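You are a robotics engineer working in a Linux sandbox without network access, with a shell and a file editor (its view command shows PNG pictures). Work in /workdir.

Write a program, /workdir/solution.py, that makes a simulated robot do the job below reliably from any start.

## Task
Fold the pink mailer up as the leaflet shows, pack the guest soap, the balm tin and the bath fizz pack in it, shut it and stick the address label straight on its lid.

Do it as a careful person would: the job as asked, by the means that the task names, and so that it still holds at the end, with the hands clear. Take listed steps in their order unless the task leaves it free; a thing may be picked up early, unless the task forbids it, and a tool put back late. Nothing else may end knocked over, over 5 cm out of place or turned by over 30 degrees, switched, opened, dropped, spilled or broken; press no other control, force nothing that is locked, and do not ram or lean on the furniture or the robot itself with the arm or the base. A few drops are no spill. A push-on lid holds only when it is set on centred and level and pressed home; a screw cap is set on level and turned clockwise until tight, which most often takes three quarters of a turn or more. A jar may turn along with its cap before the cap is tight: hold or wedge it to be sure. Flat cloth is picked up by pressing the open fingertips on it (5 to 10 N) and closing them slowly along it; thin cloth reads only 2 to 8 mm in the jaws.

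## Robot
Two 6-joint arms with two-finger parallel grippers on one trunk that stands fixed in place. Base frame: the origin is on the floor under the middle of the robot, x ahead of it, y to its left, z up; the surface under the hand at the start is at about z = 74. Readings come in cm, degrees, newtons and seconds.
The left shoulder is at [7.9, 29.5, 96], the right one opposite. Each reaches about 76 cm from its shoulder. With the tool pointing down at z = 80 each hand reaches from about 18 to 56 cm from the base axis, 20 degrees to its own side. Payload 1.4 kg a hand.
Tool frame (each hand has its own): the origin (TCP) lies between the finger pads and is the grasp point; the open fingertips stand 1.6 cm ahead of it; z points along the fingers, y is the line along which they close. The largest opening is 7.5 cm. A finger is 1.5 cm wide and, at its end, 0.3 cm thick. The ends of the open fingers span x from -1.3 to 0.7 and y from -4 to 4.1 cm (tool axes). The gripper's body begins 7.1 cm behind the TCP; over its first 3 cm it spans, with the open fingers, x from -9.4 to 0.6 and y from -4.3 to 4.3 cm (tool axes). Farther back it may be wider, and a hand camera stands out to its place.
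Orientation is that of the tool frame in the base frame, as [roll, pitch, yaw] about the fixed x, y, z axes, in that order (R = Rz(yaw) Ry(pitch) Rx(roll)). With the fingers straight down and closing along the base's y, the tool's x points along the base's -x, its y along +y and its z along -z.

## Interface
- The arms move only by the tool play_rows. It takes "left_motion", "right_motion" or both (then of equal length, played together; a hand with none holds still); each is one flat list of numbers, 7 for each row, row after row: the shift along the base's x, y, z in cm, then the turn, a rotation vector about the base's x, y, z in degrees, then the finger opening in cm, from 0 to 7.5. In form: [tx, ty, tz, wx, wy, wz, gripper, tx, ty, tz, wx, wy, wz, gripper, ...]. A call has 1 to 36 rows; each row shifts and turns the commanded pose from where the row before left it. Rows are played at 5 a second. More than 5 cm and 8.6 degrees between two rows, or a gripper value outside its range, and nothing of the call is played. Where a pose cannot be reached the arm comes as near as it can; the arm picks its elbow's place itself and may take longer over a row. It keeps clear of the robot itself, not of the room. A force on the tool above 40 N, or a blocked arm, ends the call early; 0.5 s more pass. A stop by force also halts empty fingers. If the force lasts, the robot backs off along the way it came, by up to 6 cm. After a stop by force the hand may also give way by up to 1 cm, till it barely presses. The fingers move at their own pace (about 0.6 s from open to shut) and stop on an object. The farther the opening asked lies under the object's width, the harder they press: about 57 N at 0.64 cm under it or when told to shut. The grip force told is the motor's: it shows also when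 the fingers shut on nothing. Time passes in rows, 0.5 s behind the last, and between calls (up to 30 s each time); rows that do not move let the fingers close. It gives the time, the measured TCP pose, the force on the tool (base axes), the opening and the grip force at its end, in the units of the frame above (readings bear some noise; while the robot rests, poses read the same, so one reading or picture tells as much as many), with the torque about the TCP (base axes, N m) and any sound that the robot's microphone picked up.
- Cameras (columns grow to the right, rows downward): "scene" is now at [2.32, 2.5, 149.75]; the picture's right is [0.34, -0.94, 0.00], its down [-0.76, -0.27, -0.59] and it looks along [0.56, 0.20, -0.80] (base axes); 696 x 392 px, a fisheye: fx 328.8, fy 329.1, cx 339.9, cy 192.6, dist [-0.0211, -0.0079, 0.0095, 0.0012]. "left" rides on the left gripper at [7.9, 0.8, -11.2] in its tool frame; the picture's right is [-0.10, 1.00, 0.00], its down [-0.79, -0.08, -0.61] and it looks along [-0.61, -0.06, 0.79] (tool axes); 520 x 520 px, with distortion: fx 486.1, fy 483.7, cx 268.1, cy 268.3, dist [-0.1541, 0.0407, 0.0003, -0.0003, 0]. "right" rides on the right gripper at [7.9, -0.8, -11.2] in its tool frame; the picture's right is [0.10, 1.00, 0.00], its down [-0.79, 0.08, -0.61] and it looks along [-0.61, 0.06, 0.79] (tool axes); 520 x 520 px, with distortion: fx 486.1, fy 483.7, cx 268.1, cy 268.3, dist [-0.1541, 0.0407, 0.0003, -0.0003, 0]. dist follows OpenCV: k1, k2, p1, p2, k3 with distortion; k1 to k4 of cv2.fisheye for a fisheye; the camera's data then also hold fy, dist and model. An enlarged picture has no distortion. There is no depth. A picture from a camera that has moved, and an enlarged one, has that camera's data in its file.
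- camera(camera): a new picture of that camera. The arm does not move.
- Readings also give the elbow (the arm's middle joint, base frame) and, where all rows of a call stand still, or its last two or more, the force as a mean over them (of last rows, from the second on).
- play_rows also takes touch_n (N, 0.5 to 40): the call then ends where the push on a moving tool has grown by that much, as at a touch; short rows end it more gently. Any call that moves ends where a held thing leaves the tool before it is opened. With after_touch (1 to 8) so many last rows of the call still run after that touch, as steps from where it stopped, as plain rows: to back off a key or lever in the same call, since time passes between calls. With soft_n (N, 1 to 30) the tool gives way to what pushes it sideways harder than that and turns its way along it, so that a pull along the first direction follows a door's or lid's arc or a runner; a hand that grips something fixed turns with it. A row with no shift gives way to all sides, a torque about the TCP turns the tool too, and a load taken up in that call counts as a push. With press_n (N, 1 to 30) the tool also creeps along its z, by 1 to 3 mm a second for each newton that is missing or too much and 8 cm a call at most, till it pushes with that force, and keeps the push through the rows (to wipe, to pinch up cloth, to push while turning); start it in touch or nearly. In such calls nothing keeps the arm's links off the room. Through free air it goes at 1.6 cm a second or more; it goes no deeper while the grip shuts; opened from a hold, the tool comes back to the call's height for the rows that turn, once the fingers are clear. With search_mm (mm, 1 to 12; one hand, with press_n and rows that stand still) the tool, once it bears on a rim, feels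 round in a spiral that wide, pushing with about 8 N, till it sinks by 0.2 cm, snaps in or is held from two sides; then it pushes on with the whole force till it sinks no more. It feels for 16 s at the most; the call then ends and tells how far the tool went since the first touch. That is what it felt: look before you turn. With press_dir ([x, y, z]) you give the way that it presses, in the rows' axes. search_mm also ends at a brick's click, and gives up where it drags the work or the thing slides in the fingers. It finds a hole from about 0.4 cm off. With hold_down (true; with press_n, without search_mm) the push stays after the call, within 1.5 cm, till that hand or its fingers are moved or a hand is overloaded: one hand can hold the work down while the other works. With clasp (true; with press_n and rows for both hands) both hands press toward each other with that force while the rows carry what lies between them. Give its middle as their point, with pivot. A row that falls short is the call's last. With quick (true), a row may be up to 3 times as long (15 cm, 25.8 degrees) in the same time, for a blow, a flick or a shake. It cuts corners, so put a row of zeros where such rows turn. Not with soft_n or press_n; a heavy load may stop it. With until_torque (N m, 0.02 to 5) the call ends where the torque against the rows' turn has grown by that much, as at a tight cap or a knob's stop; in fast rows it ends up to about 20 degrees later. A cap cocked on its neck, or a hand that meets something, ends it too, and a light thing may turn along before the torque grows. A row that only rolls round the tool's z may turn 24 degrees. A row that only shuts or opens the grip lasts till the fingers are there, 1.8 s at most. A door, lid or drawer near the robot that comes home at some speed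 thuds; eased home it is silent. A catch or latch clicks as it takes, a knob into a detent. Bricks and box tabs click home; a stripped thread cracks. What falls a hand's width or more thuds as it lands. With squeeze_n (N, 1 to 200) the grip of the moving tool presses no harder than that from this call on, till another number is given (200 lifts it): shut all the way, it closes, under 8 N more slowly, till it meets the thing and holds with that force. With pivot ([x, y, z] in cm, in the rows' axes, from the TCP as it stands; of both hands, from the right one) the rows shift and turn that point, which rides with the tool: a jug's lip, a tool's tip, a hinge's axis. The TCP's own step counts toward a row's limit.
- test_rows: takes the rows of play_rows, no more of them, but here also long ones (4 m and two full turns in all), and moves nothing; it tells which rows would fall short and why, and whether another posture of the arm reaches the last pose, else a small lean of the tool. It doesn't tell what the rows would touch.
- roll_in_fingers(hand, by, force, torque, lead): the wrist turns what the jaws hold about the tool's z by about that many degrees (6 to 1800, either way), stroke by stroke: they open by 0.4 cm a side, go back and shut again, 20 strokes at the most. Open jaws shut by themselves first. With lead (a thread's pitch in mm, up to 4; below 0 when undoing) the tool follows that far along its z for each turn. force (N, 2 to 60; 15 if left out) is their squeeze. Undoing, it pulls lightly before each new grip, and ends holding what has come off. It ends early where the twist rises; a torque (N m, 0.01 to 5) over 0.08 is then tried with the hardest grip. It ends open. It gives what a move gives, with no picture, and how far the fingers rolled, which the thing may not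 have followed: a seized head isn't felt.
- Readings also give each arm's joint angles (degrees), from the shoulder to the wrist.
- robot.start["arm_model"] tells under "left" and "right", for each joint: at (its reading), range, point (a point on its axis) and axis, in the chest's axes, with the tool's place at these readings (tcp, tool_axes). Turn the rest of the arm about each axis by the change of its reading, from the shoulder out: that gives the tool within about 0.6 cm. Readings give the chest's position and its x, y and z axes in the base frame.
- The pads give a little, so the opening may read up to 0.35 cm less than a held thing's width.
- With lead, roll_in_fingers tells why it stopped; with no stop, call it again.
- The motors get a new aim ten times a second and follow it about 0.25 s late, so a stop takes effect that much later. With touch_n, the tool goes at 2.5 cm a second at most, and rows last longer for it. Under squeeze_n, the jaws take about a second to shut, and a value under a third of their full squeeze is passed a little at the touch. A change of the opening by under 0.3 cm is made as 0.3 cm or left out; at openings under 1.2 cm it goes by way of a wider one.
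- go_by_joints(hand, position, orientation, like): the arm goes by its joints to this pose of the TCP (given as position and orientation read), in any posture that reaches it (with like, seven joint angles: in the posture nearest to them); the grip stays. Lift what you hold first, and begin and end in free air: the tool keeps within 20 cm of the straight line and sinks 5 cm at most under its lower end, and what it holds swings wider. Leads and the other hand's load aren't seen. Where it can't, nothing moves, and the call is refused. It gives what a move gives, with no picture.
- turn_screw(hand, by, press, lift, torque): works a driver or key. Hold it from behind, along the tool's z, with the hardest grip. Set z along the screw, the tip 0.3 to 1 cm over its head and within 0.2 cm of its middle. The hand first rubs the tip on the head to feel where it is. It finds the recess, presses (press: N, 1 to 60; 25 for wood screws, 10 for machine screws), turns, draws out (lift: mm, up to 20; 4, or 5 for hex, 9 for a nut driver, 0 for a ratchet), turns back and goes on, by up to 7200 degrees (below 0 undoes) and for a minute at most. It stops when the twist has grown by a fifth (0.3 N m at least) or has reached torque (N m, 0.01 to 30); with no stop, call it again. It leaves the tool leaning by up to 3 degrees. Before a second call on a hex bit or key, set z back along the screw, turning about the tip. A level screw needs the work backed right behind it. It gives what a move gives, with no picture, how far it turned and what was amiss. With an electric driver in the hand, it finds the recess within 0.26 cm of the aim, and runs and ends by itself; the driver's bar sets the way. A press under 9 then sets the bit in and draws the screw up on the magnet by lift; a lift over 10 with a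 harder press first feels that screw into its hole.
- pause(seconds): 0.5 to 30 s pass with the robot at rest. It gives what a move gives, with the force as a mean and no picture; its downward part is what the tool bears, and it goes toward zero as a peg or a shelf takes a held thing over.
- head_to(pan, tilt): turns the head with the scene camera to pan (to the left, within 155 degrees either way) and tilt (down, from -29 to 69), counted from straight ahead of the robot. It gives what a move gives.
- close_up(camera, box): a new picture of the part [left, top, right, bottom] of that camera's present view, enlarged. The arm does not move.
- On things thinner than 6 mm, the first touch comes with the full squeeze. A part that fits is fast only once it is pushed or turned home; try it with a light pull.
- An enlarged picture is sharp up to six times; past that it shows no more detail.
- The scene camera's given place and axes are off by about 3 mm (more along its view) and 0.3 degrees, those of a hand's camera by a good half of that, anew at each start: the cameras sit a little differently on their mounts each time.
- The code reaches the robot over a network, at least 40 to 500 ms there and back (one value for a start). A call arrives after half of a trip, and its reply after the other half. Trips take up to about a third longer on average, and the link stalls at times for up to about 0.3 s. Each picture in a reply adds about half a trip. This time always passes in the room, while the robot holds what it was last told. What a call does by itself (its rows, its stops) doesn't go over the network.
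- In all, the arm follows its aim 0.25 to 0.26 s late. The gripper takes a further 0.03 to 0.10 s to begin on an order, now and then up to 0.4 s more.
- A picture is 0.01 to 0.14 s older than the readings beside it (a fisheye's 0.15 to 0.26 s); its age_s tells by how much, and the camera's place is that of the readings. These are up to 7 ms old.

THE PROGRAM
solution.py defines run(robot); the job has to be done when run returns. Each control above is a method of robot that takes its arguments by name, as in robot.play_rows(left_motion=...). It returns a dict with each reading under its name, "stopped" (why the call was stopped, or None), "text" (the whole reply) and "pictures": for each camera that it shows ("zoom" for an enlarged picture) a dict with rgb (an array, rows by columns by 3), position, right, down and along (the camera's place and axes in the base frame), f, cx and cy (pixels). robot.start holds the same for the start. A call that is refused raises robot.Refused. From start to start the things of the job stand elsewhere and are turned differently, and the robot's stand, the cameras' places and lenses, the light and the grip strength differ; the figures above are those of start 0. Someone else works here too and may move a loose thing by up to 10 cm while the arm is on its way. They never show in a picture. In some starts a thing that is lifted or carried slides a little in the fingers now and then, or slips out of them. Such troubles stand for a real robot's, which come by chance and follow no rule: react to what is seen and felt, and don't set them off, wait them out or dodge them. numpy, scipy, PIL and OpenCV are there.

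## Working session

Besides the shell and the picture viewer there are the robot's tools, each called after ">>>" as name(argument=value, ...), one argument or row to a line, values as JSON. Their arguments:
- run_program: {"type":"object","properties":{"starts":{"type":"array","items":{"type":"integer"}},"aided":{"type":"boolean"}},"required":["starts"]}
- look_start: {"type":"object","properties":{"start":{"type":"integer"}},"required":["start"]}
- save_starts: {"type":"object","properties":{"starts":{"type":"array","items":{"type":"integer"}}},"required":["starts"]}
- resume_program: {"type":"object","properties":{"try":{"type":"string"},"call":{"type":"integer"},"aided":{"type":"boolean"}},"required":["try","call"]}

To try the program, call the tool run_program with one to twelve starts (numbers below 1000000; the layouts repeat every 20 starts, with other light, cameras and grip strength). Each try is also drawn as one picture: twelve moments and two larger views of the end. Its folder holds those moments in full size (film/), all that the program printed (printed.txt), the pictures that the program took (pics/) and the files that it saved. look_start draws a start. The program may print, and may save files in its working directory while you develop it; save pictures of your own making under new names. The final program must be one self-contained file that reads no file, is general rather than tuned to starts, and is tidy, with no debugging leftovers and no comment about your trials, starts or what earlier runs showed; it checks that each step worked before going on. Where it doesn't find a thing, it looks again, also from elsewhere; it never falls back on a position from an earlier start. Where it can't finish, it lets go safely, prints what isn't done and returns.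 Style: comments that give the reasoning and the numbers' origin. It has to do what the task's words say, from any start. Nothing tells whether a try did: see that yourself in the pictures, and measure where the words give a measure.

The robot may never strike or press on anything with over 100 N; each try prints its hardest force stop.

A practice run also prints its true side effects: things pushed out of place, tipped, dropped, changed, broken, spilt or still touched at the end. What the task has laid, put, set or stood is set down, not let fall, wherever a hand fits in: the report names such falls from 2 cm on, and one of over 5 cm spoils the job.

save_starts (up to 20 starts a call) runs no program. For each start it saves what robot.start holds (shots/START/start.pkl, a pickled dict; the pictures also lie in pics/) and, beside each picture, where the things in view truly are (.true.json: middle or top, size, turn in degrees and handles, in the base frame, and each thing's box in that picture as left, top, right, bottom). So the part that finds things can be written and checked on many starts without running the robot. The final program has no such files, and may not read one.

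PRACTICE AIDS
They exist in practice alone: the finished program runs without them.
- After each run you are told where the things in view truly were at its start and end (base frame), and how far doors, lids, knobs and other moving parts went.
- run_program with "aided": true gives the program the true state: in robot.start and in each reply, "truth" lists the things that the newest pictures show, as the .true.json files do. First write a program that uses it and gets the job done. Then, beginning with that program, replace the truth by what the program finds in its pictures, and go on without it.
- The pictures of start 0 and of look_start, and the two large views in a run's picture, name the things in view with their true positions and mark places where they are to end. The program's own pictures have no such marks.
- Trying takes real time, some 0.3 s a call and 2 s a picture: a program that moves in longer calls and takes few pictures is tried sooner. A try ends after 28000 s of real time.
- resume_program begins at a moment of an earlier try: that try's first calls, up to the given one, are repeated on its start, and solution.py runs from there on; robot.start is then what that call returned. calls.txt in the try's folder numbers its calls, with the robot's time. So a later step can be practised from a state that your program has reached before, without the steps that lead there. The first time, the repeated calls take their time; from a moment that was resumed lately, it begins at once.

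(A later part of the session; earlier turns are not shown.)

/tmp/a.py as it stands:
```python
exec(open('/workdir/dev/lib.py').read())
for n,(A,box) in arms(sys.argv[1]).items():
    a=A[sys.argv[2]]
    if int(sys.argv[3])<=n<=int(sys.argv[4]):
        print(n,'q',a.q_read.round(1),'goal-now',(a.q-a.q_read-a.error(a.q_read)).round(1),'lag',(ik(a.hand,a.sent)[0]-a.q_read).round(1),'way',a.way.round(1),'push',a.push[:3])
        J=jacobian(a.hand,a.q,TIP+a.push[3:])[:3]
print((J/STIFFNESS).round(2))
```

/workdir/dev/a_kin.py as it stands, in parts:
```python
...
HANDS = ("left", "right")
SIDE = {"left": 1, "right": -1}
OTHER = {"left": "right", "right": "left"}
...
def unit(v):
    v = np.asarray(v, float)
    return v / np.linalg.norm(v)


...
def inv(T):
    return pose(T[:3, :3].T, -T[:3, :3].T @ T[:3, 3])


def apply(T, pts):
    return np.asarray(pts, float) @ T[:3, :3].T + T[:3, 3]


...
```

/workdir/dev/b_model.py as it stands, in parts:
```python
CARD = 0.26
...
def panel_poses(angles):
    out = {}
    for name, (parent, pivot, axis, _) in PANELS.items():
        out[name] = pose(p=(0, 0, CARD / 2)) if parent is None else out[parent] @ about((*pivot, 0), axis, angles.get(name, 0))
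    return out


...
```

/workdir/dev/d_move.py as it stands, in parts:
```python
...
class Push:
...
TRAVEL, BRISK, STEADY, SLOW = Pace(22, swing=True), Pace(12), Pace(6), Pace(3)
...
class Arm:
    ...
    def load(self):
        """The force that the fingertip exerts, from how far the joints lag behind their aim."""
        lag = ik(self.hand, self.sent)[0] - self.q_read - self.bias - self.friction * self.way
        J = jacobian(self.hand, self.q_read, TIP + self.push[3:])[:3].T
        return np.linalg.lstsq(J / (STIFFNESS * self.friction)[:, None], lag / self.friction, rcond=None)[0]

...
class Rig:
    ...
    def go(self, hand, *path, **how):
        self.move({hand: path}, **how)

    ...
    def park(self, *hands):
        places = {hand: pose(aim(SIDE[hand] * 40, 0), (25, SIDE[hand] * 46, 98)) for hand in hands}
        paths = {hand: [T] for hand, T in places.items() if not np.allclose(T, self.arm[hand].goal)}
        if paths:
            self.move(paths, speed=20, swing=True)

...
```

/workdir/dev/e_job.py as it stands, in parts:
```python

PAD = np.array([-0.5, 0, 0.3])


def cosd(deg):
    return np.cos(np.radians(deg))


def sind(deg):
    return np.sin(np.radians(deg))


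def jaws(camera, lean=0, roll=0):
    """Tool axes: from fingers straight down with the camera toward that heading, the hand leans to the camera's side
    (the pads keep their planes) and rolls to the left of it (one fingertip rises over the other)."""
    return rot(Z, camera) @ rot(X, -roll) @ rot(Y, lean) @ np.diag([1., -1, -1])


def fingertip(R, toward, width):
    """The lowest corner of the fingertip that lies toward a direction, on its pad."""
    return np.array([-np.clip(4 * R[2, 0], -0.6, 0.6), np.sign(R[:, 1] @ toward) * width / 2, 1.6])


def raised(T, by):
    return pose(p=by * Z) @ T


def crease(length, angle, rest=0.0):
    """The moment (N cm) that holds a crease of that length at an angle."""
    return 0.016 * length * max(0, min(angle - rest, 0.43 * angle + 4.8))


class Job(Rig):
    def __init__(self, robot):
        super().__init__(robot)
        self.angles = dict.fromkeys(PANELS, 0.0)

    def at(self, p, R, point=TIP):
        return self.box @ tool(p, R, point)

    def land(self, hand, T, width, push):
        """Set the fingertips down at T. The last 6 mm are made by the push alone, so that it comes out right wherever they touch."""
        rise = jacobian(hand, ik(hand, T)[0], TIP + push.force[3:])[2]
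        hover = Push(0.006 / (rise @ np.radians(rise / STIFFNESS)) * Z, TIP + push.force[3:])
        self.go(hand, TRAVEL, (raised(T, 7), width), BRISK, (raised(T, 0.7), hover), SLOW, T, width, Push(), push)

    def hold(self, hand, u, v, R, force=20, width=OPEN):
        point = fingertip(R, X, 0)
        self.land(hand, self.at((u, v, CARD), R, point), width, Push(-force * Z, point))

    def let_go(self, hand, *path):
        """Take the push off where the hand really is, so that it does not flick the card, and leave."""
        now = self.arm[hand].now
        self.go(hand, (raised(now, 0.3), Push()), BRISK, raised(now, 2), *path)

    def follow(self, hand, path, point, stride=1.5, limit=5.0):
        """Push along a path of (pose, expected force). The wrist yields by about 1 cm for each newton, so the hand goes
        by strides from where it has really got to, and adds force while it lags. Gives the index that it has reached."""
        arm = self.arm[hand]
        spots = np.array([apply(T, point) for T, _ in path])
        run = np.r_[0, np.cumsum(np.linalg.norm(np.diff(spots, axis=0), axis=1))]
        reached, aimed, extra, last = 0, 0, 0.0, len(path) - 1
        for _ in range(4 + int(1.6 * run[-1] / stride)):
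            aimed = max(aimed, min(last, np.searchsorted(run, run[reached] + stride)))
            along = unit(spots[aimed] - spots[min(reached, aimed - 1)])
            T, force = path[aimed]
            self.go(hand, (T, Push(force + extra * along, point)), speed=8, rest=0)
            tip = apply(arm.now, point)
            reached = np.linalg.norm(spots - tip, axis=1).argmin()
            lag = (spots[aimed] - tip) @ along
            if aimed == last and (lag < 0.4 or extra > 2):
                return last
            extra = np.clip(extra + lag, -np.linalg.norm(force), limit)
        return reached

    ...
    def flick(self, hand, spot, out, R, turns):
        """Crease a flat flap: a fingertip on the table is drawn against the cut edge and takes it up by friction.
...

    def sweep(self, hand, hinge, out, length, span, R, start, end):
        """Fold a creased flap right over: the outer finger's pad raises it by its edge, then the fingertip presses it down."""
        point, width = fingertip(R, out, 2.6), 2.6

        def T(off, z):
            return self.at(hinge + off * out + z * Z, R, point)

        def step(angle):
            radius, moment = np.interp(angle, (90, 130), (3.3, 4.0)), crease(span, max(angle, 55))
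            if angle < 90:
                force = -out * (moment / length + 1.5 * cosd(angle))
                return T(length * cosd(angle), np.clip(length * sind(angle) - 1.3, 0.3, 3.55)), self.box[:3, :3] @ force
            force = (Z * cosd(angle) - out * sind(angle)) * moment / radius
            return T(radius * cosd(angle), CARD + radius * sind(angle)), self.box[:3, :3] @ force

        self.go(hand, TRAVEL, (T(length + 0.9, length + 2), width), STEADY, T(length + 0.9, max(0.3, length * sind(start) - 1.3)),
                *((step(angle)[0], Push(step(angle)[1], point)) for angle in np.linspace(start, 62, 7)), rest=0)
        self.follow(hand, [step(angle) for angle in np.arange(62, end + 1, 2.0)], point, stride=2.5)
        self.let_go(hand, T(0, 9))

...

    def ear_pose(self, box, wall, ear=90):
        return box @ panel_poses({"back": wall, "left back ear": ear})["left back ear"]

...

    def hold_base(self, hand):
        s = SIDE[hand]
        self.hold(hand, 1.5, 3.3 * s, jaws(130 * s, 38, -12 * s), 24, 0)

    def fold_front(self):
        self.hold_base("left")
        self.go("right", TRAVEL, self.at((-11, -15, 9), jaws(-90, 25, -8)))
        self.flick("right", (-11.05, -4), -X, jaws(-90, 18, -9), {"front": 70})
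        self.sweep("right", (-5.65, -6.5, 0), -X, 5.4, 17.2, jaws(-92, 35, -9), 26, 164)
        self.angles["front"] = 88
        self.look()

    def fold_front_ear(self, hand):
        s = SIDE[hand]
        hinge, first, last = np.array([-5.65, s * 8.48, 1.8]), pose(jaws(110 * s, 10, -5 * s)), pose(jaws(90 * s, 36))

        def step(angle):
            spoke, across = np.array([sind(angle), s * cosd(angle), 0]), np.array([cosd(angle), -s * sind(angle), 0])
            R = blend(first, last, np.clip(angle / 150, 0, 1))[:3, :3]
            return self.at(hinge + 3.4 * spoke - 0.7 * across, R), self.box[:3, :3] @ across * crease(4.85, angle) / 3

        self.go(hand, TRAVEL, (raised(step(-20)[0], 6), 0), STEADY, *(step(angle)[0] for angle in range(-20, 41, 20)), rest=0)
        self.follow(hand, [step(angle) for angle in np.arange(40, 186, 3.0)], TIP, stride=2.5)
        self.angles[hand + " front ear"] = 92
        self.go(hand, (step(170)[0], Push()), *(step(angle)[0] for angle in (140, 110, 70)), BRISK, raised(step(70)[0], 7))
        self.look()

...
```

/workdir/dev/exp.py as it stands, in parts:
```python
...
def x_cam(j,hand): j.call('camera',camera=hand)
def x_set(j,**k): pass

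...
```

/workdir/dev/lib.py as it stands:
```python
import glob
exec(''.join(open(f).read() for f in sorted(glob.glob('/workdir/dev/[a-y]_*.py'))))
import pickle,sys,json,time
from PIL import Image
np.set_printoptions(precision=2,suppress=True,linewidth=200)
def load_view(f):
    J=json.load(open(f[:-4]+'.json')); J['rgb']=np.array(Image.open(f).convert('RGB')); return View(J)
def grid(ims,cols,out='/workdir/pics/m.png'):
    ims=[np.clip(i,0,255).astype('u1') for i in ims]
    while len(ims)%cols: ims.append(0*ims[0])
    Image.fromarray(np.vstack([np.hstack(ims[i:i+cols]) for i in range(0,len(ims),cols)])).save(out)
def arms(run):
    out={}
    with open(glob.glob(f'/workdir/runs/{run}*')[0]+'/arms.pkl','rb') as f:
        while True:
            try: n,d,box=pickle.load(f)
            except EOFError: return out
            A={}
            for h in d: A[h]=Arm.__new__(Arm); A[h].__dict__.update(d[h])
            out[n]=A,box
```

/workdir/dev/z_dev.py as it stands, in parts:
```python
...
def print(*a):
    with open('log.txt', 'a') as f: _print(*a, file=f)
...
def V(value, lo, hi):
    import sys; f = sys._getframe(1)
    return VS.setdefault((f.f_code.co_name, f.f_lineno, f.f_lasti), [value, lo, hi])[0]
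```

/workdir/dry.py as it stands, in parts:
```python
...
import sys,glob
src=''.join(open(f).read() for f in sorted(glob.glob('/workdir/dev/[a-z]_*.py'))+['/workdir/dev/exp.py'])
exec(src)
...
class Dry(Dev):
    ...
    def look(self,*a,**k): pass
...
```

```bash
cd /workdir
python3 - <<'E'
s=open('dev/e_job.py').read()
a=s.index("    def sweep("); b=s.index("    def ear_pose(")
s=s[:a]+'''    def sweep(self, hand, hinge, out, span, R):
        """Fold a raised flap right over: the outer finger's pad raises it by its edge, then the fingertip presses it down."""
        point, length = fingertip(R, out, 2.6), 5.35

        def T(off, z):
            return self.at(hinge + off * out + z * Z, R, point)

        def step(angle):
            radius, moment = np.interp(angle, (90, 130), (3.3, 4.0)), crease(span, max(angle, 55))
            if angle < 90:
                force = -out * (moment / length + 1.5 * cosd(angle))
                return T(length * cosd(angle), min(length * sind(angle) - 1.3, 3.55)), self.box[:3, :3] @ force
            force = (Z * cosd(angle) - out * sind(angle)) * moment / radius
            return T(radius * cosd(angle), CARD + radius * sind(angle)), self.box[:3, :3] @ force

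        self.go(hand, STEADY, *((step(angle)[0], 2.6, Push(step(angle)[1], point)) for angle in (45, 54, 62)), rest=0)
        self.follow(hand, [step(angle) for angle in np.arange(62, 171, 2.0)], point, stride=2.5)
        self.let_go(hand, T(0, 9))

    def fold_back_ear(self, hand):
        s, other = SIDE[hand], OTHER[hand]
        R = jaws(180, 4, -8 * s)
        point = fingertip(R, s * Y, 2.6)
        self.hold(other, 2.8, -7 * s, jaws(-90 * s, 36), 20, 0)
        self.flick(hand, (8, s * 13.8), s * Y, R, {hand + " back ear": 70})
        self.go(hand, TRAVEL, (self.at((8, s * 14.7, 7.3), R, point), 2.6), STEADY, self.at((8, s * 14.7, 1), R, point),
                (self.at((8, s * 13.2, 1), R, point), Push(self.box[:3, 1] * -1.7 * s, point)), rest=0)
        self.sweep(hand, (8.0, s * 8.48, 0), s * Y, 4.85, R)
        self.angles[hand + " back ear"] = 92
        self.let_go(other, self.at((1.5, -9 * s, 9), jaws(-100 * s, 25)))
        self.park(*HANDS)
        self.look()

'''+s[b:]
a=s.index("    def fold_front("); b=s.index("    def fold_front_ear(")
s=s[:a]+'''    def fold_front(self):
        leaning, ramp = jaws(130, 38, -12), jaws(-92, 30, -28)

        def on_lid(change):
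            lid = panel_poses({"back": self.angles["back"] + change})["lid"]
            return self.at(apply(lid, (14.5, 2, CARD / 2)), leaning, fingertip(leaning, X, 0))

        def under(u, z):
            return self.at((u, -6.5, z), ramp, fingertip(ramp, -X, 5))

        self.go("left", TRAVEL, (raised(on_lid(20), 5), 0), BRISK, on_lid(10), SLOW, on_lid(-14))
        self.go("right", TRAVEL, (self.at((-11, -15, 9), jaws(-90, 25, -8)), 5), under(-12, 6), STEADY, under(-11.5, 2.5), under(-9.2, 0.7))
        self.go("left", SLOW, on_lid(5), rest=0)
        self.hold_base("left")
        self.sweep("right", (-5.65, -6.5, 0), -X, 17.2, jaws(-92, 35, -9))
        self.angles["front"] = 90
        self.look()

'''+s[b:]
open('dev/e_job.py','w').write(s)
s=open('dev/exp.py').read()
open('dev/exp.py','w').write(s[:s.index("def x_set")])
E
python3 dry.py "fold_front fold_front_ear:right" 052_start11/ck_crease_back.pkl; ./B "x_v fold_front fold_front_ear:right" 056_start11/ck_x_v.pkl
```

```text
(40.2, -1, 3) fold_front t=243 hands=2.2[6, 5]@96 cmd trunk=1.7[4]@89 trunk=1.7[4]@89 card=-1.0[0, 3]@88 stuff=1.8[9, 0]@96
   fold_front_ear:right t=254 card=-1.1[0, 14]@103 stuff=1.8[9, 0]@99
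(40.2, -1, 3) x_v t=234 
   fold_front t=261 hands=2.2[6, 5]@103 card=-1.0[0, 3]@95 stuff=1.4[9, 0]@103
   fold_front_ear:right t=273 card=-1.1[0, 14]@110 stuff=1.0[9, 0]@110
resume at call 94
```

```bash
cd /workdir && sed -i 's/under(-12, 6), STEADY, under(-11.5, 2.5)/under(-11.5, 6), STEADY, under(-11.5, 3.3)/; s/jaws(-92, 30, -28)/jaws(-92, 30, -25)/' dev/e_job.py; ./B "x_v fold_front fold_front_ear:right" 052_start11/ck_crease_back.pkl
```

```text
(40.2, -1, 3) x_v t=216 
   fold_front t=242 hands=2.2[6, 5]@96 cmd trunk=2.6[4]@89 trunk=2.4[4]@89 card=-1.0[0, 3]@88 stuff=1.8[9, 0]@96
   fold_front_ear:right t=254 card=-1.1[0, 14]@103 stuff=1.8[9, 0]@99
resume at call 87
```

>>> resume_program(
  try="052_start11",
  call=87,
  aided=true,
)

```text
start 11: the program ran to its end; ended at 251 s after 16 calls; force stops 0; side effects: gift box is still touched; picture: runs/064_start11/film.png
truly, at the start (base frame, cm): pink mailer middle [33.3, 1.5, 74.1], turned -95.0 degrees; guest soap middle [45.3, 34.4, 75.9], turned -127.0 degrees; pink mailer inside top [33.7, 1.5, 74.3], turned -95.0 degrees; balm tin middle [51.6, 29.7, 75.8], turned -127.0 degrees; bath fizz pack middle [57.8, 25.0, 76.0], turned -127.0 degrees; address label middle [50.7, -42.9, 81.5], turned -78.0 degrees; pink mailer right outer wall middle [32.3, -9.9, 74.1], turned to -0.0 degrees (shut 90.0, open 0.0); pink mailer right wall top middle [32.1, -12.9, 74.1], turned to 0.0 degrees (shut 90.0, open 0.0); pink mailer right inner wall middle [31.8, -15.8, 74.1], turned to 0.0 degrees (shut 90.0, open 0.0); pink mailer right front ear middle [24.2, -8.7, 74.1], turned to -0.0 degrees (shut 90.0, open 0.0); pink mailer right back ear middle [40.5, -10.1, 74.1], turned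 to 0.0 degrees (shut 90.0, open 0.0); pink mailer front wall middle [25.1, 2.3, 74.1], turned to -0.0 degrees (shut 90.0, open 0.0); pink mailer back wall middle [41.6, 0.8, 74.1], turned to -0.0 degrees (shut 90.0, open 0.0); pink mailer right lid wing middle [49.0, -9.5, 74.1], turned to 0.0 degrees (shut 90.0, open 0.0); pink mailer lid middle [49.7, 0.1, 74.1], turned to -0.0 degrees (shut 90.0, open 0.0); pink mailer left outer wall middle [34.3, 13.0, 74.1], turned to -0.0 degrees (shut 90.0, open 0.0)
truly, at the end (base frame, cm): pink mailer middle [37.9, -1.1, 74.1], turned -87.0 degrees; guest soap middle [45.3, 34.4, 75.9], turned -127.0 degrees; pink mailer inside top [38.3, -1.1, 74.3], turned -87.0 degrees; balm tin middle [51.6, 29.7, 75.8], turned -127.0 degrees; bath fizz pack middle [57.8, 25.0, 76.0], turned -127.0 degrees; pink mailer left back ear middle [43.9, 7.8, 77.6], turned to 86.5 degrees (shut 90.0, open 0.0); pink mailer back wall middle [45.8, -0.7, 75.6], turned to 32.8 degrees (shut 90.0, open 0.0); pink mailer left outer wall middle [37.4, 10.4, 74.2], turned to 0.6 degrees (shut 90.0, open 0.0); pink mailer front wall middle [29.6, -1.5, 74.4], turned to 5.2 degrees (shut 90.0, open 0.0); pink mailer right outer wall middle [38.4, -12.6, 74.2], turned to 0.4 degrees (shut 90.0, open 0.0); pink mailer left wall top middle [37.2, 13.4, 74.2], turned to 0.0 degrees (shut 90.0, open 0.0); pink mailer right wall top middle [38.6, -15.6, 74.2], turned to 0.3 degrees (shut 90.0, open 0.0); pink mailer right front ear middle [30.3, -12.4, 74.4], turned to 0.7 degrees (shut 90.0, open 0.0); pink mailer right back ear middle [44.7, -9.2, 77.6], turned to 91.4 degrees (shut 90.0, open 0.0); pink mailer left front ear middle [29.2, 9.5, 74.4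], turned to 1.2 degrees (shut 90.0, open 0.0); pink mailer right inner wall middle [38.7, -18.5, 74.2], turned to 0.1 degrees (shut 90.0, open 0.0)
truly, parts that move: pink mailer right outer wall turns from 90 (shut) to 0 (open) degrees: -0 at the start, -0 to 0.9 on the way, 0.4 at the end; pink mailer right wall top turns from 90 (shut) to 0 (open) degrees: 0 at the start, 0 to 0.3 on the way, 0.3 at the end; pink mailer right inner wall turns from 90 (shut) to 0 (open) degrees: 0 at the start, 0 to 0.1 on the way, 0.1 at the end; pink mailer right front ear turns from 90 (shut) to 0 (open) degrees: -0 at the start, -0 to 0.7 on the way, 0.7 at the end; pink mailer right back ear turns from 90 (shut) to 0 (open) degrees: 0 at the start, 0 to 91.4 on the way, 91.4 at the end; pink mailer front wall turns from 90 (shut) to 0 (open) degrees: -0 at the start, -0 to 20.2 on the way, 5.2 at the end; pink mailer back wall turns from 90 (shut) to 0 (open) degrees: -0 at the start, -0 to 36 on the way, 32.8 at the end; pink mailer right lid wing turns from 90 (shut) to 0 (open) degrees: 0 at the start, 0 to 0 on the way, 0 at the end
```

```bash
cd /workdir && ./L 2 2 400
```

```text
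runs/064_start11
== x_v done: call 87 t 215.8
88 l[14. 1.7 4.3] e[-0.2 0. 0.4] r[0 0 0] f[ 0.6 -0.6 -1.1] w0.0/40 box[ 0.5 -0.4 1.3] 0/12 B=35 LBe=86 RBe=91
89 r[-7.2 -6.1 1.8] e[-0.2 -0. -0.3] r[0 1 0] f[-0. -0.4 0.8] w5.0/0 box[ 0.5 -0.4 1.2] 0/11 B=34 LBe=86 RBe=91
90 l[12.4 1.8 6. ] e[-0.2 0.1 -0.4] r[0 1 0] f[ 0.1 -0.1 -0. ] w0.0/40 box[ 0.5 -0.3 1.3] 0/11 B=33 LBe=86 RBe=91
91 l[ 1.1 3.5 -0.4] e[-0.4 0.2 -0.6] r[0 0 0] f[ 0. 0.7 -22.2] w0.0/40 box[ 0.7 -0.5 0.1] 1/0 B=33 F=20 LBe=86 RBe=91
92 r[-6. -5.7 4.5] e[2.1 0.8 1.1] r[ 1 -5 -1] f[-0.5 -1.1 1.4] w2.6/0 box[ 1. -0.5 0.1] 3/0 B=33 F=5 LBe=86 RBe=91
93 r[-2.6 -5.7 4.9] e[3.1 0.8 1.3] r[ 1 -6 -1] f[-0.1 -0.4 0.4] w2.6/0
94 r[-2. -6.7 0.7] e[-0.2 -0.2 -0.6] r[0 0 0] f[-2. -1.7 1.6] w2.6/0
95 r[-2. -6.7 0.4] e[-0.3 -0.2 -0.5] r[0 0 0] f[-0.7 -1.3 1.4] w2.6/0
96 r[-4.2 -6.1 9.9] e[ 0.2 -0. 0.4] r[0 0 0] f[ 1.3 2.5 -5.2] w2.6/0
97 snap look 133 box[ 1. -0.5 0.1] 3/0 B=33 F=5 LBe=86 RBe=91
== fold_front done: call 97 t 240.9
98 r[ -4.1 -11.6 1.8] e[-0.1 -0. -0. ] r[0 0 0] f[ 0.1 -0.3 1.8] w0.0/42 box[ 0.4 -0.4 0.1] -0/0 B=33 F=5 LBe=86 RBe=91
99 r[-2.3 -9.2 2. ] e[0.1 0.5 0.2] r[0 0 0] f[ 0.1 -0.4 2.7] w0.0/42
100 r[-4. -6.9 1.4] e[-1.3 -0.3 -0.4] r[-1 3 0] f[0.2 0.6 0.8] w0.0/42
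101 r[-7.3 -5.7 1.2] e[-2.1 -0.7 -0.6] r[-2 4 0] f[ 0.4 -0.2 1.5] w0.0/42
102 r[ -2.6 -10.1 9. ] e[0.1 0.2 0.2] r[0 0 0] f[ 0.1 -0.5 0.2] w0.0/42
103 snap look 139 box[ 0.4 -0.4 0.1] -0/0 B=33 F=5 LBe=86 RBe=91
== fold_front_ear_right done: call 103 t 250.6
```

View /workdir/pics/m.png

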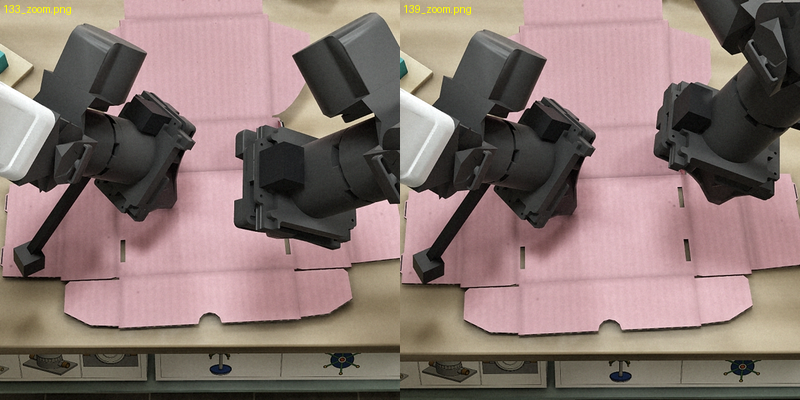

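```bash
cd /workdir && python3 /tmp/a.py 064 right 89 91; cat > /tmp/b.py <<'E'
exec(open('/workdir/dev/lib.py').read())
for n,(A,box) in arms('064').items():
    a=A['right']
    if 89<=n<=91: print(apply(inv(box)@a.now,fingertip(jaws(-92,30,-25),-X,5)),a.load())
E
python3 /tmp/b.py; grep -h "RBe=1[0-9][0-9]\|LBe=1[0-9][0-9]" runs/04[4-9]*/log.txt runs/052*/log.txt| cut -c1-140 | head -12
```

```text
89 q [ 48.7  17.6 152.7 -29.2   1.9 -44.4] goal-now [-0.1 -0.5  0.2 -0.3 -0.2  0. ] lag [-0.4  0.9 -1.2 -1.5  0.7 -1. ] way [-1.  1. -1. -1.  1. -1.] push [0. 0. 0.]
90 q [ 48.6  17.6 152.7 -29.6   1.9 -44.5] goal-now [-0.1 -0.5  0.2  0.1 -0.2  0.1] lag [-0.4  0.9 -1.1 -1.2  0.7 -1. ] way [-1.  1. -1. -1.  1. -1.] push [0. 0. 0.]
91 q [ 48.6  18.  152.8 -29.5   2.6 -44.6] goal-now [-0.1 -0.9  0.1  0.  -0.9  0.2] lag [-0.4  0.5 -1.2 -1.2  0.  -0.9] way [-1.  1. -1. -1.  1. -1.] push [0. 0. 0.]
[[-0.17 -0.09 -0.21 -0.84 -0.73 -0.23]
 [ 0.17 -0.11 -0.24 -0.95  0.76  0.01]
 [ 0.   -0.22 -0.17 -0.77 -0.11 -0.11]]
[-9.41 -6.53  0.45] [-0.04 -0.43  0.82]
[-9.32 -6.42  0.51] [-0.34 -0.72  1.08]
[-9.57 -6.43  0.31] [-2.26 -2.66  5.56]
62 r[ 8. -6. 3.3] e[ 0. -0.1 -0.1] f[-0.2 0.8 0.1] w2.6/0 box[ 0.6 -0.3 0.1] 1/0 LBe=92 RBe=131
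63 r[ 8. -4.7 1.1] e[ 0. -0.1 -0.1] f[-0.3 0.3 -0.4] w2.6/0 box[ 0.6 -0.3 0.1] 1/0 LBe=92 RBe=171
64 r[ 8.1 -4.5 1. ] e[ 0.1 -0.1 0.4] f[-0. 0.5 -2.7] w2.6/0 box[ 0.6 -0.3 0.1] 1/0 LBe=92 RBe=172
65 r[ 8.1 -4.6 1. ] e[ 0.1 -0.1 0.4] f[-0.1 0.5 -3.1] w2.6/0 box[ 0.6 -0.3 0.1] 1/0 LBe=92 RBe=172
66 r[ 8.1 -4.6 0.9] e[ 0.1 -0.1 0.4] f[-0.1 0.6 -3.5] w2.6/0 box[ 0.6 -0.3 0.1] 1/0 LBe=92 RBe=172
67 r[ 8.1 -4.6 0.9] e[ 0.1 -0.1 0.4] f[-0.1 0.7 -3.9] w2.6/0 box[ 0.6 -0.3 0.1] 1/0 LBe=92 RBe=172
68 r[ 8.1 -4.6 0.9] e[ 0.1 -0.1 0.4] f[-0.1 0.7 -4.3] w2.6/0 box[ 0.6 -0.3 0.1] 1/0 LBe=92 RBe=172
69 r[ 8.1 -4.5 0.9] e[ 0.1 -0.1 0.4] f[ 0.1 0.8 -4.8] w2.6/0 box[ 0.6 -0.3 0.1] 1/0 LBe=92 RBe=172
70 r[ 8.3 -7.1 9.2] e[ 0. 0.1 -0. ] f[ 0.2 -0.2 0.4] w2.6/0 box[ 0.6 -0.3 0.1] 1/0 LBe=92 RBe=100
71 l[1.7 9. 9.2] e[0.2 0. 0.2] f[ 0. -0.5 -1.6] w0.0/43 box[ 0.6 -0.3 0.2] 1/0 LBe=92 RBe=100
74 l[7.2 8.3 3.4] e[ 0.5 -0.2 0.4] f[-0.7 0.1 -1. ] w0.2/56 box[-0.2 -0.7 0.5] 0/1 LBe=90 RBe=100
75 l[13.3 8.5 4.2] e[ 1. -0.6 1.5] f[-0.2 0.2 -0.8] w0.2/55 box[ 8.2 -0.7 0.1] 0/0 B=38 LBe=88 RBe=100
```

```bash
cd /workdir && python3 - <<'E'
s=open('dev/e_job.py').read()
a=s.index("    def sweep("); b=s.index("    def fold_back_ear(")
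s=s[:a]+'''    def sweep(self, hand, hinge, out, span, axes, start):
        """Fold a raised flap right over: the outer finger's pad raises it by its edge, then the fingertip presses it down."""
        point, length = fingertip(axes(90), out, 2.6), 5.35

        def step(angle):
            R, radius, moment = axes(angle), np.interp(angle, (90, 130), (3.3, 4.0)), crease(span, max(angle, 55))
            if angle < 90:
                z = max(0.8, length * sind(angle) - 1.8)
                off = length * cosd(angle) + (length * sind(angle) - z) * R[2, 1] / (R[:, 1] @ out)
                force = -out * (moment / length + 1.5 * cosd(angle))
            else:
                off, z = radius * cosd(angle), CARD + radius * sind(angle)
                force = (Z * cosd(angle) - out * sind(angle)) * moment / radius
            return self.at(hinge + off * out + z * Z, R, point), self.box[:3, :3] @ force

        self.follow(hand, [step(angle) for angle in np.arange(start, 171, 2.0)], point, stride=1.5)
        self.let_go(hand, self.at(hinge + 9 * Z, axes(180), point))

'''+s[b:]
s=s.replace("s * Y, 4.85, R)","s * Y, 4.85, lambda angle: R, 30)")
s=s.replace("-X, 17.2, jaws(-92, 35, -9))","-X, 17.2, lambda angle: jaws(-92, 33, np.interp(angle, (45, 100), (-25, -9))), 30)")
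s=s.replace("jaws(-92, 30, -25)","jaws(-92, 33, -25)").replace("under(-9.2, 0.7)","under(-8.8, 0.8)")
s=s.replace("""        self.hold_base("left")
        self.sweep(""","""        self.hold_base("left")
        self.go("right", (self.at((-8.8, -6.5, 0.8), ramp, fingertip(ramp, -X, 2.6)), 2.6), rest=0)
        self.sweep(""")
open('dev/e_job.py','w').write(s)
E
./B "x_v fold_front" 052_start11/ck_crease_back.pkl
```

```text
(40.2, -1, 3) x_v t=216 
   fold_front t=248 hands=1.8[6, 5]@103 cmd trunk=2.5[4]@89 trunk=2.4[4]@89 card=-1.0[0, 3]@88
resume at call 87
```

>>> resume_program(
  try="052_start11",
  call=87,
  aided=true,
)

```text
start 11: the program ran to its end; ended at 245 s after 14 calls; force stops 0; side effects: gift box is still touched; picture: runs/065_start11/film.png
truly, at the start (base frame, cm): pink mailer middle [33.3, 1.5, 74.1], turned -95.0 degrees; guest soap middle [45.3, 34.4, 75.9], turned -127.0 degrees; pink mailer inside top [33.7, 1.5, 74.3], turned -95.0 degrees; balm tin middle [51.6, 29.7, 75.8], turned -127.0 degrees; bath fizz pack middle [57.8, 25.0, 76.0], turned -127.0 degrees; address label middle [50.7, -42.9, 81.5], turned -78.0 degrees; pink mailer right outer wall middle [32.3, -9.9, 74.1], turned to -0.0 degrees (shut 90.0, open 0.0); pink mailer right wall top middle [32.1, -12.9, 74.1], turned to 0.0 degrees (shut 90.0, open 0.0); pink mailer right inner wall middle [31.8, -15.8, 74.1], turned to 0.0 degrees (shut 90.0, open 0.0); pink mailer right front ear middle [24.2, -8.7, 74.1], turned to -0.0 degrees (shut 90.0, open 0.0); pink mailer right back ear middle [40.5, -10.1, 74.1], turned to 0.0 degrees (shut 90.0, open 0.0); pink mailer front wall middle [25.1, 2.3, 74.1], turned to -0.0 degrees (shut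 90.0, open 0.0); pink mailer back wall middle [41.6, 0.8, 74.1], turned to -0.0 degrees (shut 90.0, open 0.0); pink mailer right lid wing middle [49.0, -9.5, 74.1], turned to 0.0 degrees (shut 90.0, open 0.0); pink mailer lid middle [49.7, 0.1, 74.1], turned to -0.0 degrees (shut 90.0, open 0.0); pink mailer left outer wall middle [34.3, 13.0, 74.1], turned to -0.0 degrees (shut 90.0, open 0.0)
truly, at the end (base frame, cm): pink mailer middle [38.6, -1.2, 74.1], turned -85.0 degrees; guest soap middle [45.3, 34.4, 75.9], turned -127.0 degrees; pink mailer inside top [39.0, -1.1, 74.3], turned -85.0 degrees; bath fizz pack middle [57.8, 25.0, 76.0], turned -127.0 degrees; address label middle [50.7, -42.9, 81.5], turned -78.0 degrees; pink mailer left back ear middle [44.2, 8.0, 77.6], turned to 86.5 degrees (shut 90.0, open 0.0); pink mailer left outer wall middle [37.6, 10.3, 74.2], turned to 0.5 degrees (shut 90.0, open 0.0); pink mailer back wall middle [46.4, -0.5, 75.6], turned to 33.9 degrees (shut 90.0, open 0.0); pink mailer front wall middle [30.3, -1.8, 74.3], turned to 4.3 degrees (shut 90.0, open 0.0); pink mailer left wall top middle [37.4, 13.3, 74.2], turned to 0.0 degrees (shut 90.0, open 0.0); pink mailer left front ear middle [29.5, 9.1, 74.4], turned to 1.2 degrees (shut 90.0, open 0.0); pink mailer right front ear middle [31.3, -12.8, 74.4], turned to 0.7 degrees (shut 90.0, open 0.0); pink mailer left inner wall middle [37.1, 16.2, 74.2], turned to -0.1 degrees (shut 90.0, open 0.0); pink mailer right back ear middle [45.6, -9.0, 77.6], turned to 91.4 degrees (shut 90.0, open 0.0); pink mailer right outer wall middle [39.5, -12.6, 74.2], turned to 0.3 degrees (shut 90.0, open 0.0); pink mailer lid middle [53.2, 0.0, 80.1], turned to -0.4 degrees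 (shut 90.0, open 0.0)
truly, parts that move: pink mailer right outer wall turns from 90 (shut) to 0 (open) degrees: -0 at the start, -0 to 0.9 on the way, 0.3 at the end; pink mailer right wall top turns from 90 (shut) to 0 (open) degrees: 0 at the start, 0 to 0.3 on the way, 0.3 at the end; pink mailer right inner wall turns from 90 (shut) to 0 (open) degrees: 0 at the start, 0 to 0.1 on the way, 0.1 at the end; pink mailer right front ear turns from 90 (shut) to 0 (open) degrees: -0 at the start, -0 to 0.7 on the way, 0.7 at the end; pink mailer right back ear turns from 90 (shut) to 0 (open) degrees: 0 at the start, 0 to 91.4 on the way, 91.4 at the end; pink mailer front wall turns from 90 (shut) to 0 (open) degrees: -0 at the start, -0 to 18.9 on the way, 4.3 at the end; pink mailer back wall turns from 90 (shut) to 0 (open) degrees: -0 at the start, -0 to 36 on the way, 33.9 at the end; pink mailer right lid wing turns from 90 (shut) to 0 (open) degrees: 0 at the start, 0 to 0 on the way, 0 at the end
```

```bash
cd /workdir && ./L 1 1 400 | sed 's/LBe.*//'
```

```text
runs/065_start11
== x_v done: call 87 t 215.8
88 l[14. 1.7 4.3] e[-0.2 0. 0.4] r[0 0 0] f[ 0.6 -0.6 -1.1] w0.0/40 box[ 0.5 -0.4 1.3] 0/12 B=35 
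89 r[-6.9 -6.1 1.8] e[-0.2 0. -0.3] r[0 1 0] f[-0.9 -1.2 2.5] w5.0/0 box[ 0.8 -0.4 1.3] 0/11 B=35 
90 l[12.5 1.6 6. ] e[-0.1 -0.1 -0.4] r[0 0 0] f[-0.3 0.6 1.1] w0.0/40 box[ 0.8 -0.3 1.3] 0/12 B=34 
91 l[ 1. 3.5 -0.4] e[-0.5 0.2 -0.6] r[0 0 0] f[ 0.1 0.9 -22. ] w0.0/40 box[ 1.1 -0.6 0.1] 1/0 B=34 F=19 
92 r[-8.1 -6.1 1.2] e[-0.3 -0. -0.4] r[0 1 0] f[-0.8 -1.5 2.6] w2.6/0 box[ 1.3 -0.6 0.1] 3/0 B=34 F=15 
93 r[-9.3 -7.1 1.3] e[-0.9 -0.6 -0.9] r[-2 2 1] f[ 1.7 -1.5 4.4] w2.7/2 box[ 1.3 -0.6 0.1] 3/0 B=34 F=16 
94 r[-9.2 -7.1 1.5] e[-1. -0.6 -0.9] r[-2 2 1] f[ 2.8 -1.5 4.8] w2.7/2 box[ 1.3 -0.6 0.1] 3/0 B=34 F=17 
95 r[-8.7 -7.3 1.8] e[-0.7 -0.8 -0.7] r[-2 2 0] f[ 3.3 -0.6 5.5] w2.7/3 box[ 1.6 -0.6 0.1] 4/0 B=34 F=18 
96 r[-3.9 -4.6 5.9] e[3.7 1.9 3. ] r[ 4 -8 -1] f[ 1.8 0.3 -0.6] w2.6/0 box[ 1.7 -0.6 0.1] 5/0 B=34 F=4 
97 r[-1.5 -6.5 3.1] e[ 1.4 0. -0. ] r[-1 -3 -1] f[-2.6 -3.2 6.8] w2.6/0
98 r[-2.8 -7.3 0.4] e[-1.1 -0.8 -0.7] r[-2 2 0] f[ 0.1 -0.4 1.2] w2.6/0
99 r[-2.7 -7.1 0.4] e[-1. -0.6 -0.6] r[-2 2 0] f[ 0.8 -0.1 0.1] w2.6/1
100 r[-4.3 -5.9 9.8] e[0.1 0.2 0.3] r[ 0 -1 0] f[-0.2 -0.6 0.9] w2.6/0
101 snap look 137 box[ 1.7 -0.6 0.1] 5/0 B=34 F=4 
== fold_front done: call 101 t 244.6
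```

```bash
cd /workdir
python3 - <<'E'
s=open('dev/e_job.py').read()
a=s.index("def crease("); b=s.index("class Job(")
s=s[:a]+s[b:]
s=s.replace("PAD = np.array([-0.5, 0, 0.3])\n","PAD = np.array([-0.5, 0, 0.3])\nCREASE = 1.25\n")
a=s.index("        point, length = fingertip(axes(90)"); b=s.index("    def fold_back_ear(")
s=s[:a]+'''        point, length, slope = fingertip(R, out, 2.6), 5.35, 90 - np.degrees(np.arcsin(abs(R[2, 1])))

        def spoke(angle):
            return out * cosd(angle) + Z * sind(angle)

        def step(angle):
            overlap, square = np.interp(angle, (45, 90), (2.0, 1.6)), max(angle, slope - 5)
            tip = length * spoke(angle) - overlap * spoke(max(angle, slope)) + CARD * angle / 180 * Z
            lever = np.interp(angle, (slope - 10, slope + 10), (length, length - overlap)) * cosd(square - angle)
            return self.at(hinge + tip, R, point), self.box[:3, :3] @ spoke(square + 90) * CREASE * span / lever

        self.follow(hand, [step(angle) for angle in np.arange(32, 171, 2.0)], point)
        self.let_go(hand, self.at(hinge - 2 * out + 9 * Z, R, point))

'''+s[b:]
s=s.replace("span, axes, start):","span, R):").replace("4.85, lambda angle: R, 30)","4.85, R)")
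s=s.replace("crease(4.85, angle) / 3","CREASE * 4.85 / 3.4")
s=s.replace("""            along = unit(spots[aimed] - spots[min(reached, aimed - 1)])
            T, force = path[aimed]
""","""            T, force = path[aimed]
            along = unit(force)
""")
a=s.index("    def hold_base("); b=s.index("    def fold_front_ear(")
s=s[:a]+'''    def fold_front(self):
        leaning, ramp = jaws(V(110,80,140), V(36,25,42), V(-12,-16,0)), jaws(V(-92,-100,-85), V(28,12,35), V(-25,-32,-20))
        v = V(-3,-4,-2.6)

        def on_lid(change):
            lid = panel_poses({"back": self.angles["back"] + change})["lid"]
            return self.at(apply(lid, (14.5, 2, CARD / 2)), leaning, fingertip(leaning, X, 0))

        def under(u, z, width=4):
            return self.at((u, v, z), ramp, fingertip(ramp, -X, width)), width

        self.go("left", TRAVEL, (raised(on_lid(20), 5), 0), BRISK, on_lid(10), SLOW, on_lid(-14))
        self.go("right", TRAVEL, self.at((-11, -15, 9), jaws(-90, 25, -8)), under(-11.5, 6), STEADY, under(-11.5, 3.3), under(-9.2, 0.8, 2.6))
        self.go("left", SLOW, on_lid(5), rest=0)
        self.hold("left", V(2,1,2.3), V(0,-2,0.5), leaning, 24, 0)
        self.sweep("right", (-5.65, v, 0), -X, 17.2, ramp)
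        self.angles["front"] = 90
        self.look()

'''+s[b:]
open('dev/e_job.py','w').write(s)
E
cat opt.py | head -50; python3 dry.py "fold_front" 052_start11/ck_crease_back.pkl
```

```text
"""opt.py "prep stages" "stages" [ck.pkl] n : tunes V(value,lo,hi) marks in the code for clearance"""
import sys,copy
argv=sys.argv[1:]; sys.argv=sys.argv[:1]
exec(open('/workdir/dry.py').read().split("if __name__")[0])
from multiprocessing import Pool
NEED={'stuff':(0.5,1),'joint':(4,4),'cmd hands':(1.5,1),'hands':(1.5,1),'table':(.8,1),'card':(-1.5,.6),'trunk':(1.5,1),'cmd trunk':(1.5,1)}
def play(j,stages):
    for st in stages.split():
        name,*args=st.split(':'); globals()[name](j,*args) if name.startswith('x_') else getattr(j,name)(*args)
j0=Dry(R0); j0.park(*HANDS); j0.box=level(31.5,0,74,0)
if len(argv)>3: j0.load('/workdir/runs/'+argv[2])
play(j0,argv[0]); VS.clear()
def score(x):
    for k,v in zip(VS,x): VS[k][0]=v
    j=copy.deepcopy(j0); j.worst.clear()
    try: play(j,argv[1])
    except Failed as e: return -50+.1*j.ncall,str(e)
    m=np.array([(v[0]-NEED[k][0])/NEED[k][1] for k,v in j.worst.items()])
    return -np.log(np.exp(-2*m).sum())/2,' '.join(f'{k}={v[0]}{v[1]}@{v[2]}' for k,v in j.worst.items())
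print('start',score([])); A=np.array(list(VS.values()),float); mu,lo,hi=A.T.copy(); sd=(hi-lo)/3; rng=np.random.default_rng(0); pop=[]
with Pool(2) as p:
    for g in range(int(argv[-1])):
        xs=np.clip(mu+sd*rng.standard_normal((20,len(mu))),lo,hi); xs[0]=mu
        pop=sorted(pop+list(zip(p.map(score,xs),map(tuple,xs))),reverse=True)[:6]; E=np.array([x for _,x in pop]); mu=E.mean(0); sd=.6*sd+.4*E.std(0)
print(pop[0][0]); print(A[:,0]); print(np.round(pop[0][1],1))
(40.2, -1, 3) fold_front t=245 hands=0.3[6, 5]@100 cmd hands=0.0[6, 0]@101 cmd trunk=2.2[6]@89 trunk=2.1[6]@89 card=-1.4[0, 3]@88
```

```bash
cd /workdir && sed -i "s/'card':(-1.5,.6)/'card':(-2.2,.6)/" opt.py && time OMP_NUM_THREADS=1 python3 opt.py "" "fold_front" 052_start11/ck_crease_back.pkl 8
```

```text
start (np.float64(-1.7286192874452695), 'hands=0.3[6, 5]@100 cmd hands=0.0[6, 0]@101 cmd trunk=2.2[6]@89 trunk=2.1[6]@89 table=4.0[9]@91 card=-1.4[0, 3]@88 stuff=6.4[1, 0]@89 joint=16.9[3]@89')
(np.float64(0.30536831092957056), 'hands=2.3[6, 5]@100 cmd hands=3.4[6, 0]@101 cmd trunk=2.5[6]@89 trunk=2.7[4]@89 table=2.4[9]@91 card=-1.3[0, 3]@88 stuff=4.3[9, 0]@100 joint=16.9[3]@89')
[110.  36. -12. -92.  28. -25.  -3.   2.   0.]
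[120.8  41.3 -15.6 -86.3  35.  -21.9  -3.9   2.3   0.5]
real	0m25.344s
user	0m46.651s
sys	0m0.103s
```

```bash
cd /workdir && python3 - <<'E'
s=open('dev/e_job.py').read()
s=s.replace("jaws(V(110,80,140), V(36,25,42), V(-12,-16,0)), jaws(V(-92,-100,-85), V(28,12,35), V(-25,-32,-20))","jaws(120, 40, -15), jaws(-87, 34, -22)")
s=s.replace("V(-3,-4,-2.6)","-3.7").replace("V(2,1,2.3), V(0,-2,0.5), leaning, 24, 0)","2.2, 0.3, leaning, 24, 0)\n        self.go(\"left\", Push((-2.5, 0, -24), fingertip(leaning, X, 0)), rest=0)")
open('dev/e_job.py','w').write(s)
E
./B "x_v fold_front fold_front_ear:right" 052_start11/ck_crease_back.pkl
```

```text
(40.2, -1, 3) x_v t=216 
   fold_front t=246 hands=1.7[6, 5]@101 cmd trunk=2.5[6]@89 trunk=2.8[4]@89 card=-1.3[0, 3]@88
   fold_front_ear:right t=258 hands=1.1[6, 6]@108 card=-1.1[0, 14]@108 stuff=1.8[9, 0]@104
resume at call 87
```

>>> resume_program(
  try="052_start11",
  call=87,
  aided=true,
)

```text
start 11: the program ran to its end; ended at 252 s after 18 calls; force stops 0; side effects: gift box is still touched; picture: runs/066_start11/film.png
truly, at the start (base frame, cm): pink mailer middle [33.3, 1.5, 74.1], turned -95.0 degrees; guest soap middle [45.3, 34.4, 75.9], turned -127.0 degrees; pink mailer inside top [33.7, 1.5, 74.3], turned -95.0 degrees; balm tin middle [51.6, 29.7, 75.8], turned -127.0 degrees; bath fizz pack middle [57.8, 25.0, 76.0], turned -127.0 degrees; address label middle [50.7, -42.9, 81.5], turned -78.0 degrees; pink mailer right outer wall middle [32.3, -9.9, 74.1], turned to -0.0 degrees (shut 90.0, open 0.0); pink mailer right wall top middle [32.1, -12.9, 74.1], turned to 0.0 degrees (shut 90.0, open 0.0); pink mailer right inner wall middle [31.8, -15.8, 74.1], turned to 0.0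 degrees (shut 90.0, open 0.0); pink mailer right front ear middle [24.2, -8.7, 74.1], turned to -0.0 degrees (shut 90.0, open 0.0); pink mailer right back ear middle [40.5, -10.1, 74.1], turned to 0.0 degrees (shut 90.0, open 0.0); pink mailer front wall middle [25.1, 2.3, 74.1], turned to -0.0 degrees (shut 90.0, open 0.0); pink mailer back wall middle [41.6, 0.8, 74.1], turned to -0.0 degrees (shut 90.0, open 0.0); pink mailer right lid wing middle [49.0, -9.5, 74.1], turned to 0.0 degrees (shut 90.0, open 0.0); pink mailer lid middle [49.7, 0.1, 74.1], turned to -0.0 degrees (shut 90.0, open 0.0); pink mailer left outer wall middle [34.3, 13.0, 74.1], turned to -0.0 degrees (shut 90.0, open 0.0)
truly, at the end (base frame, cm): pink mailer middle [38.6, -0.3, 74.1], turned -89.0 degrees; pink mailer inside top [39.0, -0.3, 74.3], turned -89.0 degrees; bath fizz pack middle [57.8, 25.0, 76.0], turned -127.0 degrees; pink mailer back wall middle [46.5, -0.2, 75.5], turned to 30.1 degrees (shut 90.0, open 0.0); pink mailer front wall middle [30.3, -0.4, 74.2], turned to 1.0 degrees (shut 90.0, open 0.0); pink mailer left back ear middle [45.1, 8.4, 77.5], turned to 86.5 degrees (shut 90.0, open 0.0); pink mailer right back ear middle [45.2, -8.7, 77.6], turned to 91.4 degrees (shut 90.0, open 0.0); pink mailer right outer wall middle [38.7, -11.8, 74.2], turned to 0.7 degrees (shut 90.0, open 0.0); pink mailer left outer wall middle [38.5, 11.2, 74.2], turned to 0.2 degrees (shut 90.0, open 0.0); pink mailer right wall top middle [38.7, -14.8, 74.2], turned to 0.3 degrees (shut 90.0, open 0.0); pink mailer right front ear middle [30.5, -11.4, 74.2], turned to 0.7 degrees (shut 90.0, open 0.0); pink mailer right inner wall middle [38.7, -17.7, 74.3], turned to 0.1 degrees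 (shut 90.0, open 0.0); pink mailer left front ear middle [30.3, 10.6, 74.2], turned to 1.2 degrees (shut 90.0, open 0.0); pink mailer left wall top middle [38.4, 14.2, 74.2], turned to 0.0 degrees (shut 90.0, open 0.0); pink mailer lid middle [53.6, -0.2, 79.5], turned to -0.5 degrees (shut 90.0, open 0.0); pink mailer left inner wall middle [38.4, 17.1, 74.2], turned to -0.1 degrees (shut 90.0, open 0.0)
truly, parts that move: pink mailer right outer wall turns from 90 (shut) to 0 (open) degrees: -0 at the start, -0 to 0.8 on the way, 0.7 at the end; pink mailer right wall top turns from 90 (shut) to 0 (open) degrees: 0 at the start, 0 to 0.3 on the way, 0.3 at the end; pink mailer right inner wall turns from 90 (shut) to 0 (open) degrees: 0 at the start, 0 to 0.1 on the way, 0.1 at the end; pink mailer right front ear turns from 90 (shut) to 0 (open) degrees: -0 at the start, -0 to 0.7 on the way, 0.7 at the end; pink mailer right back ear turns from 90 (shut) to 0 (open) degrees: 0 at the start, 0 to 91.4 on the way, 91.4 at the end; pink mailer front wall turns from 90 (shut) to 0 (open) degrees: -0 at the start, -0 to 16.5 on the way, 1 at the end; pink mailer back wall turns from 90 (shut) to 0 (open) degrees: -0 at the start, -0 to 36 on the way, 30.1 at the end; pink mailer right lid wing turns from 90 (shut) to 0 (open) degrees: 0 at the start, 0 to 0 on the way, 0 at the end
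```

```bash
cd /workdir && ./L 2 2 400 | sed 's/LBe.8.//; s/RBe.9.//'
```

```text
runs/066_start11
== x_v done: call 87 t 215.8
88 l[14.1 1.5 4.3] e[-0.1 -0.1 0.4] r[0 0 0] f[ 0.5 -0.3 -0.7] w0.0/41 box[ 0.5 -0.4 1.3] 0/12 B=35  
89 r[-8.4 -3.2 1.4] e[-0.2 -0. -0.2] r[0 0 0] f[-0.3 -0.9 1.3] w2.6/0 box[1.7 0.1 0.6] 1/4 B=30  
90 l[12.5 1.7 6. ] e[-0.1 0.1 -0.4] r[0 1 0] f[ 0.1 -0.2 -0.1] w0.0/42 box[1.7 0.1 0.6] 0/4 B=30  
91 l[ 1.5 0.7 -0.4] e[-0.7 0.4 -0.6] r[1 1 0] f[ 0.7 0.3 -22.3] w0.0/41 box[1.7 0.3 0.1] 1/0 B=30 F=4  
92 l[ 1.2 0.5 -0.7] e[-1. 0.2 -1. ] r[ 1 1 -1] f[ -2.3 2.3 -19.6] w0.0/41
93 r[-9.2 -3.8 1.7] e[-0.7 -0.1 -0.5] r[0 1 1] f[ 2.6 -3.1 7.7] w2.7/3 box[1.7 0.3 0.1] 1/0 B=30 F=16  
94 r[-5. -2. 5.3] e[2.9 1.7 2.5] r[ 4 -6 -1] f[ 2.2 0.6 -1. ] w2.6/0 box[1.7 0.3 0.1] 1/0 B=30  
95 r[-2.5 -3.8 3.6] e[ 1.2 -0.1 0.3] r[ 0 -2 -1] f[-1. -1.3 2.1] w2.6/0
96 r[-2.5 -4.3 1.1] e[-0.3 -0.6 -0.7] r[-2 1 0] f[-1.1 -1.2 3.2] w2.6/0
97 r[-2.5 -4.1 0.5] e[-0.5 -0.4 -0.4] r[-1 1 0] f[ 0.3 -0.2 0.2] w2.6/0
98 r[-2.4 -3.1 10.2] e[0.2 0.1 0.4] r[0 0 0] f[ 1.2 1.4 -2.7] w2.6/0
99 snap look 135 box[1.7 0.3 0.1] 1/0 B=30  
== fold_front done: call 99 t 242.0
100 r[ -4. -11.4 1.9] e[-0. 0.1 0.1] r[0 0 0] f[ 0.4 -0.3 0.7] w0.0/39 box[ 0.4 -0.4 0.1] 0/0 B=30  
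101 r[-2.1 -8.6 2.2] e[0.3 1.1 0.4] r[ 2 -1 1] f[ 0. -0.9 3.1] w0.0/40
102 r[-3.7 -6.3 1.6] e[-0.7 -0.1 -0.2] r[-1 2 0] f[ 0.2 -0.4 2.4] w0.0/39
103 r[-5.6 -5. 1.7] e[-0.4 -0. -0.1] r[0 1 0] f[ 0.4 -0.3 0.5] w0.0/40
104 r[ -2.6 -10. 9.1] e[0.1 0.3 0.3] r[ 0 -1 0] f[ 0.1 -0.7 0.7] w0.0/40
105 snap look 141 box[ 0.4 -0.4 0.1] 0/0 B=30  
== fold_front_ear_right done: call 105 t 252.4
```

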